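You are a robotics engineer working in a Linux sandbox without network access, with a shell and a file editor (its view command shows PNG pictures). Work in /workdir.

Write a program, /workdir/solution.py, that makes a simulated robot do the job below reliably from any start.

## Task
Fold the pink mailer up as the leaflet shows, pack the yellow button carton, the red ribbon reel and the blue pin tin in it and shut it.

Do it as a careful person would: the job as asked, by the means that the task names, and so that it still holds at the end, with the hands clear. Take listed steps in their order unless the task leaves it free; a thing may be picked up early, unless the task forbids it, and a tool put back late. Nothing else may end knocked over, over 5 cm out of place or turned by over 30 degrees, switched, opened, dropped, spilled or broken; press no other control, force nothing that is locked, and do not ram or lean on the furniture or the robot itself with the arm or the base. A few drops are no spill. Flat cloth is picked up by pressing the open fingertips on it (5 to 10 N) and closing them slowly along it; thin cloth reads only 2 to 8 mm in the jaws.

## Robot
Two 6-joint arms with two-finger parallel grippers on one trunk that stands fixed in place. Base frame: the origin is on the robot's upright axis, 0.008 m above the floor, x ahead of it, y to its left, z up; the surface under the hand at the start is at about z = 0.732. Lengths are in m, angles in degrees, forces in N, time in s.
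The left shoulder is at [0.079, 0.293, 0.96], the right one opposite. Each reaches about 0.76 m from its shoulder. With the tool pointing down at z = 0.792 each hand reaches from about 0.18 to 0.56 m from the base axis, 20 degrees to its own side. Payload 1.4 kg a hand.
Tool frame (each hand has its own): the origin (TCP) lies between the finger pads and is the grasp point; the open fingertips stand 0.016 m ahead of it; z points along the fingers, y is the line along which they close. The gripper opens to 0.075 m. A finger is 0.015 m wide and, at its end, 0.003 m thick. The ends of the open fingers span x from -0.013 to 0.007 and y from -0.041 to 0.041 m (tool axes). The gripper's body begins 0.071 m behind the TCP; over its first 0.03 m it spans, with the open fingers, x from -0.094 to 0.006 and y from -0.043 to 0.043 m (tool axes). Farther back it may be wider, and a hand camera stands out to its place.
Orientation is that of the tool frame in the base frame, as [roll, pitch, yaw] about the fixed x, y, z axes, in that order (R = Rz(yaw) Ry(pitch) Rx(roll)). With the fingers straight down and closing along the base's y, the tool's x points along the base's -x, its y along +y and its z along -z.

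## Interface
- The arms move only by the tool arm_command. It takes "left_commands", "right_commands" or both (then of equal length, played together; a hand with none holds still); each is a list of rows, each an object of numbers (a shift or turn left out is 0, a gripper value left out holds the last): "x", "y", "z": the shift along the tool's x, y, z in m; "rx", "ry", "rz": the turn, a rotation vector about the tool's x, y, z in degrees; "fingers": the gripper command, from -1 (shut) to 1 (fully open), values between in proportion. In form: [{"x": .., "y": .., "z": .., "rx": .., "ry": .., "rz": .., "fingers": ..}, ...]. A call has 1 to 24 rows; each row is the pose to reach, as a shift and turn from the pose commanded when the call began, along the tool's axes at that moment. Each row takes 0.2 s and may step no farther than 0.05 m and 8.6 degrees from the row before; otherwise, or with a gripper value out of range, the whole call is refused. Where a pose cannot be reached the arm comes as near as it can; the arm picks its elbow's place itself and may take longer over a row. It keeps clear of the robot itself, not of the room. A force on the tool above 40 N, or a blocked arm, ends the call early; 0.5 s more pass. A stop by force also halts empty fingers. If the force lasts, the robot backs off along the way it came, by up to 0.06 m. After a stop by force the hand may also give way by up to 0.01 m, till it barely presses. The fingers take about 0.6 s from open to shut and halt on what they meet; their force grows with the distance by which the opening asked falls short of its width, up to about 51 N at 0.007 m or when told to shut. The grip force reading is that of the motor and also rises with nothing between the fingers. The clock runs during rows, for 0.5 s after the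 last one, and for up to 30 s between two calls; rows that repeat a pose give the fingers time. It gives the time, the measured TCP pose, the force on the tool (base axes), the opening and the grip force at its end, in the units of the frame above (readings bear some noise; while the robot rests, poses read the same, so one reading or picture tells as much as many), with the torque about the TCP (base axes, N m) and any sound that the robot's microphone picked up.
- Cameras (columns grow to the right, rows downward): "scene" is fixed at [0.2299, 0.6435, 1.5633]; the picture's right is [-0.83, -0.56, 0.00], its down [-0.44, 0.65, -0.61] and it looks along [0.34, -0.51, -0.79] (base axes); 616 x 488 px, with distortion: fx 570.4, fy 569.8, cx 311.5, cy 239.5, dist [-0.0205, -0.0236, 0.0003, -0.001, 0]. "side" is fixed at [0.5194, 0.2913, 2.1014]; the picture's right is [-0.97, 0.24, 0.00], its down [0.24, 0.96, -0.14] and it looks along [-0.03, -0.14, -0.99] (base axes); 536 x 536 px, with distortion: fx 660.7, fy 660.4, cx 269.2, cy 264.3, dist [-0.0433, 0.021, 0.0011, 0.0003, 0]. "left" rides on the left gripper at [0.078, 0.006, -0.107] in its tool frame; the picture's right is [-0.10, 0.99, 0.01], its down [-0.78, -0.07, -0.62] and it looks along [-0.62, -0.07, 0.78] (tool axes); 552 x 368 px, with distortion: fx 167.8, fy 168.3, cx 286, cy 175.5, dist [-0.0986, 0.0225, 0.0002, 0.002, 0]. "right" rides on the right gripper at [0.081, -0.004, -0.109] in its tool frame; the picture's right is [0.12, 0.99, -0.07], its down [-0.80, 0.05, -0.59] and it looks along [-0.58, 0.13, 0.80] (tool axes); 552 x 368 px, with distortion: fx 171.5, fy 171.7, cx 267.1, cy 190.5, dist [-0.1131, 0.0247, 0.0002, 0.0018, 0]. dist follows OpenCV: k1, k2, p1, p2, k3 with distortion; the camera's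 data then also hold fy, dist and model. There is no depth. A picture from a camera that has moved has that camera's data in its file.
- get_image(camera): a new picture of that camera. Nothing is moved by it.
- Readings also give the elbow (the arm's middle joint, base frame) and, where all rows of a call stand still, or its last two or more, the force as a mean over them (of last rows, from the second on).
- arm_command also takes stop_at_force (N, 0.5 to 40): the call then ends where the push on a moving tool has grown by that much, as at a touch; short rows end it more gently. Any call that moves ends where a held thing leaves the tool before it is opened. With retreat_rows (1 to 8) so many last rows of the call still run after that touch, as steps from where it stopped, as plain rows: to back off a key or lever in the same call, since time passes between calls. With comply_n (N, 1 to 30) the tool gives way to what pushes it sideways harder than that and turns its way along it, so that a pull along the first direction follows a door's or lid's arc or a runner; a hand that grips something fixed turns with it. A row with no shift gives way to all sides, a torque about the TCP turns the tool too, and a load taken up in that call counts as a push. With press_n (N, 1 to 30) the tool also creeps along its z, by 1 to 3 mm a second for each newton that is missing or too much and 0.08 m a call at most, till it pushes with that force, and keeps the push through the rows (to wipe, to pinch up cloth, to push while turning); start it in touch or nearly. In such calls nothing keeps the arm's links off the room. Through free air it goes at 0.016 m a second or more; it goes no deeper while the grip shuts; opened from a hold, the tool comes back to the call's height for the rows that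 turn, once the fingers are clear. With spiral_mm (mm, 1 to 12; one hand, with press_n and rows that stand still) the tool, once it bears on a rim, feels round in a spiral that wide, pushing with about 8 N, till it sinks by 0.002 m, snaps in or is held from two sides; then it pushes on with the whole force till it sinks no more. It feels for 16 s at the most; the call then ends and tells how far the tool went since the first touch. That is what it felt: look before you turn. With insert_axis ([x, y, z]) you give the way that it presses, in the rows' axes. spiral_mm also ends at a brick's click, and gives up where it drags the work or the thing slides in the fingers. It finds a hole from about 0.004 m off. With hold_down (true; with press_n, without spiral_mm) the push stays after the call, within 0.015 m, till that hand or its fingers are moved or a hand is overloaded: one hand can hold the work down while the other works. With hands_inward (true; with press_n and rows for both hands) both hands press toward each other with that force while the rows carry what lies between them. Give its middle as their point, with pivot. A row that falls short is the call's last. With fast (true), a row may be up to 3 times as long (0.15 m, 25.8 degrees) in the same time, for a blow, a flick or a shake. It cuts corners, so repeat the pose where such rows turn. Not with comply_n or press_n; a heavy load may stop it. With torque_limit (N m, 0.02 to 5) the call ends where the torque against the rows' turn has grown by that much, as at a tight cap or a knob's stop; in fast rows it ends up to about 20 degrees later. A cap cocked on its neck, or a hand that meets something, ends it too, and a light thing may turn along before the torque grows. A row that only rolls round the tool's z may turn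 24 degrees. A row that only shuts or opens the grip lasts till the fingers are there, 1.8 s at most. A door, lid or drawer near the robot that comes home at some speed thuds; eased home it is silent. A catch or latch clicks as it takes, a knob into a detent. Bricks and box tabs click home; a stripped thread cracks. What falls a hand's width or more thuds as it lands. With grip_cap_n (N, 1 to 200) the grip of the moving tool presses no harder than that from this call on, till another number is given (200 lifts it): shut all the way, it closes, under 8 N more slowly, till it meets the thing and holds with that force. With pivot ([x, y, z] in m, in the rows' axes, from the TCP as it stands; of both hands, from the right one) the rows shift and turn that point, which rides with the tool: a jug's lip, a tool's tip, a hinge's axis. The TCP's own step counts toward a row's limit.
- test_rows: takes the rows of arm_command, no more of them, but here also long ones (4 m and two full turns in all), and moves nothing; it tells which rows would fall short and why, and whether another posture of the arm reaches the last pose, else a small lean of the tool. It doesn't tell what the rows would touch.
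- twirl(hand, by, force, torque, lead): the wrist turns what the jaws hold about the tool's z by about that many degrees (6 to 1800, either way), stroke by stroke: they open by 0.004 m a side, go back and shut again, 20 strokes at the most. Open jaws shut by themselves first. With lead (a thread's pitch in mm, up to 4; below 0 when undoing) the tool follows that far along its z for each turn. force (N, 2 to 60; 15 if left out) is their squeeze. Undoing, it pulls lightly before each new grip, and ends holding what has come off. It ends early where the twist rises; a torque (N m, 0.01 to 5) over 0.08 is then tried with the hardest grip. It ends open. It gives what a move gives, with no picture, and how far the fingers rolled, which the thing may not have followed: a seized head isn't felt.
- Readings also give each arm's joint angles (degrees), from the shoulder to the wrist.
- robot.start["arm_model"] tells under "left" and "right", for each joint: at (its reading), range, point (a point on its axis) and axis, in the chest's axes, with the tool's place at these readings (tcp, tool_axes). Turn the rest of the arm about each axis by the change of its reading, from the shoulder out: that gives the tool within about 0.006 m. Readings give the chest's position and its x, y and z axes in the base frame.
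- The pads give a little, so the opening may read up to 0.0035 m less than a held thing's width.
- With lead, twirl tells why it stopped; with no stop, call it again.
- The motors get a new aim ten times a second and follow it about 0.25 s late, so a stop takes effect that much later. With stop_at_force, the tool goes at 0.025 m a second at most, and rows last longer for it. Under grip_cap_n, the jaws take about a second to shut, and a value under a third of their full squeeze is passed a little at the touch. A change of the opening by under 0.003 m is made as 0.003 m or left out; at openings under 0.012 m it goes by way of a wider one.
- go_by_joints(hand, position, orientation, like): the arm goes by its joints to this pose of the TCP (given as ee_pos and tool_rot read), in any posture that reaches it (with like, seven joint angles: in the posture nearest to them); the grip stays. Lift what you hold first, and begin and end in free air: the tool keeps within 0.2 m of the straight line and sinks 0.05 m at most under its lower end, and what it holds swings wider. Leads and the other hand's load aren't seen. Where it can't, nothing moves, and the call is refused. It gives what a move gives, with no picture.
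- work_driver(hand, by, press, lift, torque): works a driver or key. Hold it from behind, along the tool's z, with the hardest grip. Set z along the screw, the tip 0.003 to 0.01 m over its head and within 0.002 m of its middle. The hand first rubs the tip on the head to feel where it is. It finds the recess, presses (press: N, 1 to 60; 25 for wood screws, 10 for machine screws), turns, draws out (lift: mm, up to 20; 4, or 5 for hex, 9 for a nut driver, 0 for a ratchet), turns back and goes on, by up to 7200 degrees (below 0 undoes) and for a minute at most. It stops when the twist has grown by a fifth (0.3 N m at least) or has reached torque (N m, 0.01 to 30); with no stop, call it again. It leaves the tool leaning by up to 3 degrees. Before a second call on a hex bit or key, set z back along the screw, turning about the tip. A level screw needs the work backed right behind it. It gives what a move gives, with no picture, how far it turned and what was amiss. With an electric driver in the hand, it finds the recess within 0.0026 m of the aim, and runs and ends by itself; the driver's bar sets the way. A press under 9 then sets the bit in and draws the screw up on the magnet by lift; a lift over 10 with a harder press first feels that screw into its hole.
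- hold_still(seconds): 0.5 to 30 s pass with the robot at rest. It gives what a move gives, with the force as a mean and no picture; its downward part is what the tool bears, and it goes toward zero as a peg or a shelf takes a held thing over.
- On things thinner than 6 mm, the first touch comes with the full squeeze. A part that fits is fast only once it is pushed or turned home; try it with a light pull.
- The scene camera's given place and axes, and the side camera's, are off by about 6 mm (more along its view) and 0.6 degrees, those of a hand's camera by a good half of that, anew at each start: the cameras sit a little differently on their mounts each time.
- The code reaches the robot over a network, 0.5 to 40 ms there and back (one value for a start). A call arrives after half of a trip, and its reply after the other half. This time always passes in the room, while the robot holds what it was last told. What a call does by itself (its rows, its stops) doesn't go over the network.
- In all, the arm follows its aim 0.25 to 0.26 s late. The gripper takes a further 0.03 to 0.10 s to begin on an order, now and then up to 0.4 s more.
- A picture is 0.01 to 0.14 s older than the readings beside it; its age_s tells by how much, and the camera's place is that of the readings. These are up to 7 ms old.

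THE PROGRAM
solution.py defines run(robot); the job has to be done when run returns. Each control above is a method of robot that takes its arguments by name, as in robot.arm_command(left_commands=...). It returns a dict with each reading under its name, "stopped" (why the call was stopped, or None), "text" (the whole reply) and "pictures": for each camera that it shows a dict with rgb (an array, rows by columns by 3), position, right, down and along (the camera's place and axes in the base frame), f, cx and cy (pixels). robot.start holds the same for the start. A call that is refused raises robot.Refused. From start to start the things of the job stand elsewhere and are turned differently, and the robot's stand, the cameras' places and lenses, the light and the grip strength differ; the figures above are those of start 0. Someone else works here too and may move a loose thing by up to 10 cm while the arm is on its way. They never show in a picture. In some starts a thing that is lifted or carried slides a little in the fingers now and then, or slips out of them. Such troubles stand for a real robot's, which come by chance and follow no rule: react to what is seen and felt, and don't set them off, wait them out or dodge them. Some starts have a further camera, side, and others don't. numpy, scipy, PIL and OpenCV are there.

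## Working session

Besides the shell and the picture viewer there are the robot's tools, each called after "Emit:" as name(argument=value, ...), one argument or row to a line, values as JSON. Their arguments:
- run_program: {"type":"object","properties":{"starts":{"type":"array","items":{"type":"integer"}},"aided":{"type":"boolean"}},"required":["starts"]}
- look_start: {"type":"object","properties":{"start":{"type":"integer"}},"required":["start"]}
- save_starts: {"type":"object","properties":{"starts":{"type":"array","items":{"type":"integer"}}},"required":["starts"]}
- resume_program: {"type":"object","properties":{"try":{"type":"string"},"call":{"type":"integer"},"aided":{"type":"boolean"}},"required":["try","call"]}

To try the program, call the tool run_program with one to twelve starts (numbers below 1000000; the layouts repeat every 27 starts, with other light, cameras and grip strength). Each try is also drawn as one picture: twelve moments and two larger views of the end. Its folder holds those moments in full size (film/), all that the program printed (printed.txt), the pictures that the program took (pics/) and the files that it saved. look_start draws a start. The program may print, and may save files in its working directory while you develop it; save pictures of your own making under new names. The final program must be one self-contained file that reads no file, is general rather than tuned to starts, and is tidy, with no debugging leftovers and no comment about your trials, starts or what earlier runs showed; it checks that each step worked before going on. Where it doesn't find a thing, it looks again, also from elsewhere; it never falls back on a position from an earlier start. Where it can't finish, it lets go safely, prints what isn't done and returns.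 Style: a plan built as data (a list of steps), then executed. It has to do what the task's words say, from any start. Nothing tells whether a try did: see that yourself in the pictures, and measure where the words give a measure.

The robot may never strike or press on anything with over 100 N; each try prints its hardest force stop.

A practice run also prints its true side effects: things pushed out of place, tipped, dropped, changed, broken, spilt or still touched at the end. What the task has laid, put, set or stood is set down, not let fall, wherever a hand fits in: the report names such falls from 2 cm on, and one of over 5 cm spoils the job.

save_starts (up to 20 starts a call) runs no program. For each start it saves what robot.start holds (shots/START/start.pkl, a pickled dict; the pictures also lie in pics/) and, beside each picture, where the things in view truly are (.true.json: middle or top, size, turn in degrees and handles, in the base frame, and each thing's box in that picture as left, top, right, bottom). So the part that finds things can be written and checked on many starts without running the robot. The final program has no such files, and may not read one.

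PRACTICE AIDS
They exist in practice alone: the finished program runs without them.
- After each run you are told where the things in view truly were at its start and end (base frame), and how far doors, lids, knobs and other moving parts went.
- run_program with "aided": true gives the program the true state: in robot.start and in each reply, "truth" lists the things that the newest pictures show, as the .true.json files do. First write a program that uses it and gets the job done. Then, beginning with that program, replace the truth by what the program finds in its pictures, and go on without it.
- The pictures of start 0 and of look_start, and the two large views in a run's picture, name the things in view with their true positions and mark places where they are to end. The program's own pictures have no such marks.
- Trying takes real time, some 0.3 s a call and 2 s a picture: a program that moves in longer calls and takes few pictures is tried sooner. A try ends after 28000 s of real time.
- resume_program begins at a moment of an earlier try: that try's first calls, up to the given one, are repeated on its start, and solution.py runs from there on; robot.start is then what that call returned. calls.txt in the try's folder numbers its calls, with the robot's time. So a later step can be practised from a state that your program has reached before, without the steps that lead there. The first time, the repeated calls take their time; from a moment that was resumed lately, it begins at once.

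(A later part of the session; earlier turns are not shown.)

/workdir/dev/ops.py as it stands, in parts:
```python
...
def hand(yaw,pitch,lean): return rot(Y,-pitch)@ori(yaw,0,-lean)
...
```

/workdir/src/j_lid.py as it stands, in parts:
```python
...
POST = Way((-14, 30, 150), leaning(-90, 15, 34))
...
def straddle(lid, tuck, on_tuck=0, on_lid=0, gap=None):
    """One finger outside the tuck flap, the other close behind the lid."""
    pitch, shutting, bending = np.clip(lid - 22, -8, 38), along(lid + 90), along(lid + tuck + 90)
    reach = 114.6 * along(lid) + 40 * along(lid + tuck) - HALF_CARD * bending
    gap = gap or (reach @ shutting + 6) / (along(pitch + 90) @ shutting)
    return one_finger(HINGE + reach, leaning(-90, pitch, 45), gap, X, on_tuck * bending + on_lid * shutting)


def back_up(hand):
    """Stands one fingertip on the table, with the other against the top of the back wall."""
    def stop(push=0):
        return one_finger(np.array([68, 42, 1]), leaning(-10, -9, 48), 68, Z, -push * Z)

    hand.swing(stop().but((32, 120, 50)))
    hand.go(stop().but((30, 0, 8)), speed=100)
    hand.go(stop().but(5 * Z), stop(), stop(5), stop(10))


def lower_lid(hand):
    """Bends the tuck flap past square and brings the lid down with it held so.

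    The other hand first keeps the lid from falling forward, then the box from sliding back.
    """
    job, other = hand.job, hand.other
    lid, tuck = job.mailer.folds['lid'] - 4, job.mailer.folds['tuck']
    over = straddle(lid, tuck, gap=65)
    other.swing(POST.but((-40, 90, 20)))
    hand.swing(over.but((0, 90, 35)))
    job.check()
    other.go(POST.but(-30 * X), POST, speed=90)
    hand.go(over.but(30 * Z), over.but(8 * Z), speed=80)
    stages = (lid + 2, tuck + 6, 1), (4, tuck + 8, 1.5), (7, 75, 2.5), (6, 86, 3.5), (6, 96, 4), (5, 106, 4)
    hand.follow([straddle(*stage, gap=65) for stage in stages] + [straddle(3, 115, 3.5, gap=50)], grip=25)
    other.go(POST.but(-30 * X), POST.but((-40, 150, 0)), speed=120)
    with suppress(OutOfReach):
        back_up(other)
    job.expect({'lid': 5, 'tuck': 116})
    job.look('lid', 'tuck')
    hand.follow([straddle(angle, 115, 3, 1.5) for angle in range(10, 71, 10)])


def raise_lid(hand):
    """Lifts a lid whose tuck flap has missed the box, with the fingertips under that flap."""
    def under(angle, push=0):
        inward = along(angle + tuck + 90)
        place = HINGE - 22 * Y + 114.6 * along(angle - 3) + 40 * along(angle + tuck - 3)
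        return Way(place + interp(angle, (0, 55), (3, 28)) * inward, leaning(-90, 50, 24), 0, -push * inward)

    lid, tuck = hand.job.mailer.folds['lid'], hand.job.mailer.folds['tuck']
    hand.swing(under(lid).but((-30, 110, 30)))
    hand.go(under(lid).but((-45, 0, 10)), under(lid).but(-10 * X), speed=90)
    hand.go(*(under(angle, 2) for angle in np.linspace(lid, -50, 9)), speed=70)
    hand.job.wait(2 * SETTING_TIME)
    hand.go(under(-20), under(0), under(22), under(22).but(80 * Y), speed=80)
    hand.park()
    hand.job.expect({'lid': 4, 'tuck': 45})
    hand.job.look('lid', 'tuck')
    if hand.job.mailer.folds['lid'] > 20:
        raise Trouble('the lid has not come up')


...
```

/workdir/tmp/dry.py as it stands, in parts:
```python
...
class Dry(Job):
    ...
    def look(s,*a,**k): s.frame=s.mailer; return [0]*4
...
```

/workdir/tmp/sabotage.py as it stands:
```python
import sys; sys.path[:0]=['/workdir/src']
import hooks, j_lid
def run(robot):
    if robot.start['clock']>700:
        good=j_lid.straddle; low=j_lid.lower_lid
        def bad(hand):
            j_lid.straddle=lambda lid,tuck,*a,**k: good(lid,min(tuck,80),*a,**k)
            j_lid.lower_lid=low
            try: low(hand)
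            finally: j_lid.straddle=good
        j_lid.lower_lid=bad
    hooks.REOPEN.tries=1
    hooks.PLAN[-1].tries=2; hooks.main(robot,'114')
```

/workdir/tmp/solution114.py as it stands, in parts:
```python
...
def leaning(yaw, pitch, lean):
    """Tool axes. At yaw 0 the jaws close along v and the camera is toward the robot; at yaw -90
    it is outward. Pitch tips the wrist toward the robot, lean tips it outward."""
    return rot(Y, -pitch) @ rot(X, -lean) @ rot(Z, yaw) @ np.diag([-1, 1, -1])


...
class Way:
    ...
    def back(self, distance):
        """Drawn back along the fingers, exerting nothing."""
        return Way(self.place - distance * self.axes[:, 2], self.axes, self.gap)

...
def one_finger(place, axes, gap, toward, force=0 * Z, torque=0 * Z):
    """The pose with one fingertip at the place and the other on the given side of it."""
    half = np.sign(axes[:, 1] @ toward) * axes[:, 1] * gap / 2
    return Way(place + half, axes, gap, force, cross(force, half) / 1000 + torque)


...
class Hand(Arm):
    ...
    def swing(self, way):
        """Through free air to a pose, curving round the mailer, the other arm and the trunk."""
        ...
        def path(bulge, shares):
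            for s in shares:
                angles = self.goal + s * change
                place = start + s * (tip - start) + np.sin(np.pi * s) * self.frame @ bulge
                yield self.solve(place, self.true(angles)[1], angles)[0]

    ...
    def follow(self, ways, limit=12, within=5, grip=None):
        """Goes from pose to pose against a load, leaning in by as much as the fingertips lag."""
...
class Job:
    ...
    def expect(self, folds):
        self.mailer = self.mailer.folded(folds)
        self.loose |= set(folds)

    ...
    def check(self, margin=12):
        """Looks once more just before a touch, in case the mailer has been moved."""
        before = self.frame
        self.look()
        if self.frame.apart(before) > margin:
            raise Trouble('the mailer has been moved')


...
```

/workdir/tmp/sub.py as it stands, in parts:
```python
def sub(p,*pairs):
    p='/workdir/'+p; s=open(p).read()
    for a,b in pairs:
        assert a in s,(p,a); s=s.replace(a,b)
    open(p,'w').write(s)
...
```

```bash
cd /workdir && python3 - <<'E'
import sys,re; sys.path[:0]=['tmp']
from sub import *
s=open('src/j_lid.py').read()
a=s.index('def back_up'); b=s.index('def raise_lid')
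s=s[:a]+'''def back_stop(push=0):
    """One fingertip on the table, the other against the top of the back wall."""
    return one_finger(np.array([68, 42, 1]), leaning(-10, -9, 48), 68, Z, -push * Z)


def take_tuck(hand):
    """Bends the tuck flap past square, while the other hand keeps the lid from falling forward."""
    job, other = hand.job, hand.other
    lid, tuck = job.mailer.folds['lid'] - 4, job.mailer.folds['tuck']
    over = straddle(lid, tuck, gap=65)
    other.swing(POST.but((-40, 90, 20)))
    hand.swing(over.but((0, 90, 35)))
    job.check()
    other.go(POST.but(-30 * X), POST, speed=90)
    hand.go(over.but(30 * Z), over.but(8 * Z), speed=80)
    stages = (lid + 2, tuck + 6, 1), (4, tuck + 8, 1.5), (7, 75, 2.5), (6, 86, 3.5), (6, 96, 4), (5, 104, 4)
    hand.follow([straddle(*stage, gap=65) for stage in stages] + [straddle(4, 112, 3.5, gap=48)], grip=25)
    other.go(POST.but(-30 * X), POST.but((-40, 150, 0)), speed=120)


def lower_lid(hand):
    """Brings the lid down with the tuck flap held in, while the other hand keeps the box from sliding back."""
    job, other = hand.job, hand.other
    other.swing(back_stop().but((32, 120, 50)))
    other.go(back_stop().but((32, 0, 8)), speed=100)
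    for start, end in (5, 40), (35, 70):
        job.expect({'lid': start, 'tuck': 116})
        job.look('lid', 'tuck')
        other.go(back_stop().but(5 * Z), back_stop(), back_stop(5), back_stop(10))
        hand.follow([straddle(angle, 111, 3, 2) for angle in range(start + 5, end + 1, 10)])


'''+s[b:]
open('src/j_lid.py','w').write(s)
sub('src/j_lid.py',("reach @ shutting + 6","reach @ shutting + 3"),("""        lower_lid(hand)
""","""        take_tuck(hand)
        lower_lid(hand)
"""))
E
OMP_NUM_THREADS=1 python3 tmp/dry.py 26 28 "[(385,100,3),(393,12,-3),(417,150,5),(386,14,-8),(440,70,5),(440,0,-8),(460,100,0),(400,-30,-10)]"; ./callno.sh 26 131_start60 131_start66; sed -n 130,146p src/g_survey.py; grep -n "def best_spot" -A22 src/g_survey.py
```

```text
{26: 'bend_tuck', 27: 'shut_lid'}
(385, 100, 3) 27:rLidBody@142+3,rLidBody@145+5,rLidBody@147+7
(393, 12, -3) 27:rLidArm@20+9,rLidBody@142+3,rLidBody@145+5,rLidBody@147+7
(417, 150, 5) 27:rJ@77-10,rJ@80-16,rJ@82-12,rLidBody@142+3,rLidBody@145+5,rLidBody@147+7
(386, 14, -8) 27:lJ4@89-14,rLidBody@142+3,rLidBody@145+5,rLidBody@147+7
(440, 70, 5) 27:rLidArm@20+5,rJ@77-10,rJ@80-13,rJ@82-9,rLidBody@142+3,rLidBody@145+5,rLidBody@147+7
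(440, 0, -8) 27:rLidArm@20+9,lJ@89-14,lJ@90-11,lLidBody@94+4,rLidBody@142+3,rLidBody@145+5,rLidBody@147+7
(460, 100, 0) 27:rLidArm@20+9,rJ@77-10,rJ@80-15,rJ@82-11,lJ@89-13,lLidBody@94+9,rLidBody@142+3,rLidBody@145+5,rLidBody@147+7
(400, -30, -10) 27:lJ@89-8,rLidBody@142+3,rLidBody@145+5,rLidBody@147+7
131_start60 n 1266 clock 967.0 ['1265 967.2 get_image', '1266 967.2 get_image', '1267 968.6 test_rows'] of 1420
131_start66 n 1188 clock 882.3 ['1187 882.4 get_image', '1188 882.4 get_image', '1189 883.8 test_rows'] of 1300
class Needs:
    """What a stage of the work asks of the mailer's place: the least x, the best y, and circles
    (u, v, radius) that the hands need free."""
    least_x: float
    y: float
    room: list


FOR_FRONT_WALL = Needs(382, 90, [(0, 160, 60)])
FOR_BACK_WALL = Needs(350, 90, [(-59, 200, 60), (100, -205, 25)])
FOR_EARS = Needs(370, 90, [(245, 180, 65), (-35, 230, 72), (85, 230, 72)])
FOR_SIDE_WALL = {'right': Needs(376, 100, [(-12, -235, 40), (-59, 200, 70)]),
                 'left': Needs(376, 130, [(-90, 310, 65), (20, 310, 65), (-59, -170, 30)])}
FOR_PACKING = Needs(376, 20, [(-45, -80, 65), (45, -80, 70), (0, 200, 80), (140, 120, 60),
                              *((u, -160, 20) for u in (110, 160, 210, 260))])


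107:    def best_spot(self, mailer, needs):
108-        """Where the mailer stands on the table, clear of all else, and meets the needs best."""
109-        shape = replace(mailer, origin=0 * Z, yaw=0).balls()[:, :3]
110-        base, shape = shape[(abs(shape) < (125, 95, 3)).all(1)], shape[shape[:, 2] < 80]
111-        room = np.array(needs.room)
112-
113-        def gaps(chart, points, spot):
114-            return self.at(chart, points @ rot(Z, spot[2]).T + spot)
115-
116-        def cost(spot):
117-            x, y, yaw = spot
118-            halfway = np.add(spot, (*mailer.origin[:2], mailer.yaw)) / 2
119-            clear = gaps(self.to_things, shape, spot).min()
120-            lacks = np.r_[(20 - clear) / 4, 6 - clear, (6 - gaps(self.to_things, shape, halfway).min()) / 2,
121-                          (4 - gaps(self.to_edge, base, spot).min()) / 2, (needs.least_x - x) / 2,
122-                          (room[:, 2] - gaps(self.to_things, room, spot)) / 6]
123-            return norm(np.r_[(x - 385) / 10, (y - needs.y) / 30, (yaw - y / 25) / 3, np.maximum(lacks, 0)])
124-
125-        x, y, yaw = min(product(range(350, 471, 6), range(0, 281, 7), range(-12, 28, 3)), key=cost)
126-        return replace(mailer, origin=np.array([x, y, mailer.origin[2]]), yaw=yaw)
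127-
128-
129-@dataclass
```

```bash
cd /workdir && sed -i 's/j_lid.lower_lid/j_lid.lower_lid/' tmp/sabotage.py; grep -E "fold_wing" runs/131_start60/moves.txt | head -12 | cut -c1-100; grep -E "fold_wing" runs/131_start60/moves.txt | sed -n 19,30p | cut -c1-100
```

```text
#1090 fold_wing:27 r 86,164,136 e2,0,1 f1,-1,-1 g1 c-1,-2,0,0 
#1092 fold_wing:28 r 87,121,98 e3,-1,-1 f1,-0,-0 g1 c-1,-2,0,0 
#1094 fold_wing:29 r 69,122,112 e5,0,13 f1,-1,-4 g1 c-1,-2,0,0 
#1096 fold_wing:29 r 63,123,99 e-1,1,-0 f0,-1,-2 g0 c-1,-2,0,0 Rwing=3
#1098 fold_wing:29 r 35,118,95 e-14,-4,-4 f1,-1,-2 g1 c-1,-2,0,0 back=90
#1100 fold_wing:29 r 47,120,101 e-2,-2,2 f1,-1,-3 g0 c-1,-2,0,0 Rwing=-2
#1102 fold_wing:29 r 32,118,88 e-7,-1,-11 f1,-0,1 g1 c-1,-2,0,0 
#1104 fold_wing:29 r 40,117,96 e1,-2,-3 f-1,1,1 g1 c-1,-2,0,0 
#1106 fold_wing:29 r 29,116,101 e-1,1,2 f2,-2,-1 g1 c-1,-2,0,0 
#1108 fold_wing:29 r 24,105,103 e1,-3,3 f2,-1,-0 g1 c-1,-2,0,0 
#1110 fold_wing:29 r 20,95,107 e1,-3,4 f1,-1,-0 g1 c-1,-2,0,0 
#1112 fold_wing:29 r 22,88,112 e2,-1,4 f3,-2,-1 g1 c-1,-2,0,0 
#1126 fold_wing:30 r 36,62,113 e2,2,-0 f1,-2,2 g0 c0,-1,0,0 
#1128 fold_wing:30 r 41,55,112 e0,1,-2 f-6,-0,1 g0 c1,-0,0,1 
#1130 fold_wing:30 r 48,53,111 e1,2,-3 f-6,0,2 g0 c2,1,0,1 
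#1133 fold_wing:32 r 22,153,118 e3,2,1 f-0,-1,-0 g1 c2,1,0,1 Rwing=-1
#1135 fold_wing:33 r 1,190,128 e1,0,-2 f-0,-1,1 g1 c1,1,0,1 
#1145 fold_wing:27 r 86,165,140 e1,1,5 f2,-1,-2 g1 c-1,-1,0,-0 
#1147 fold_wing:28 r 89,120,107 e4,-2,7 f1,0,-2 g1 c-1,-1,0,-0 
#1149 fold_wing:29 r 61,124,101 e-3,2,2 f-0,-0,-0 g0 c-1,-2,1,-0 lid=1 Rwing=4
#1151 fold_wing:29 r 50,122,99 e-0,1,0 f-1,-2,-1 g0 c-2,-2,1,-0 lid=4 Rwing=10
#1153 fold_wing:29 r 43,121,99 e3,2,0 f-1,-3,-1 g0 c-2,-2,1,-1 Rwing=16
#1155 fold_wing:29 r 28,115,98 e-3,-0,-1 f-0,-4,-1 g0 c-2,-3,2,-1 Rwing=40
#1157 fold_wing:29 r 23,106,102 e-0,-1,2 f1,-4,-2 g0 c-2,-3,1,-1 Rwing=54
```

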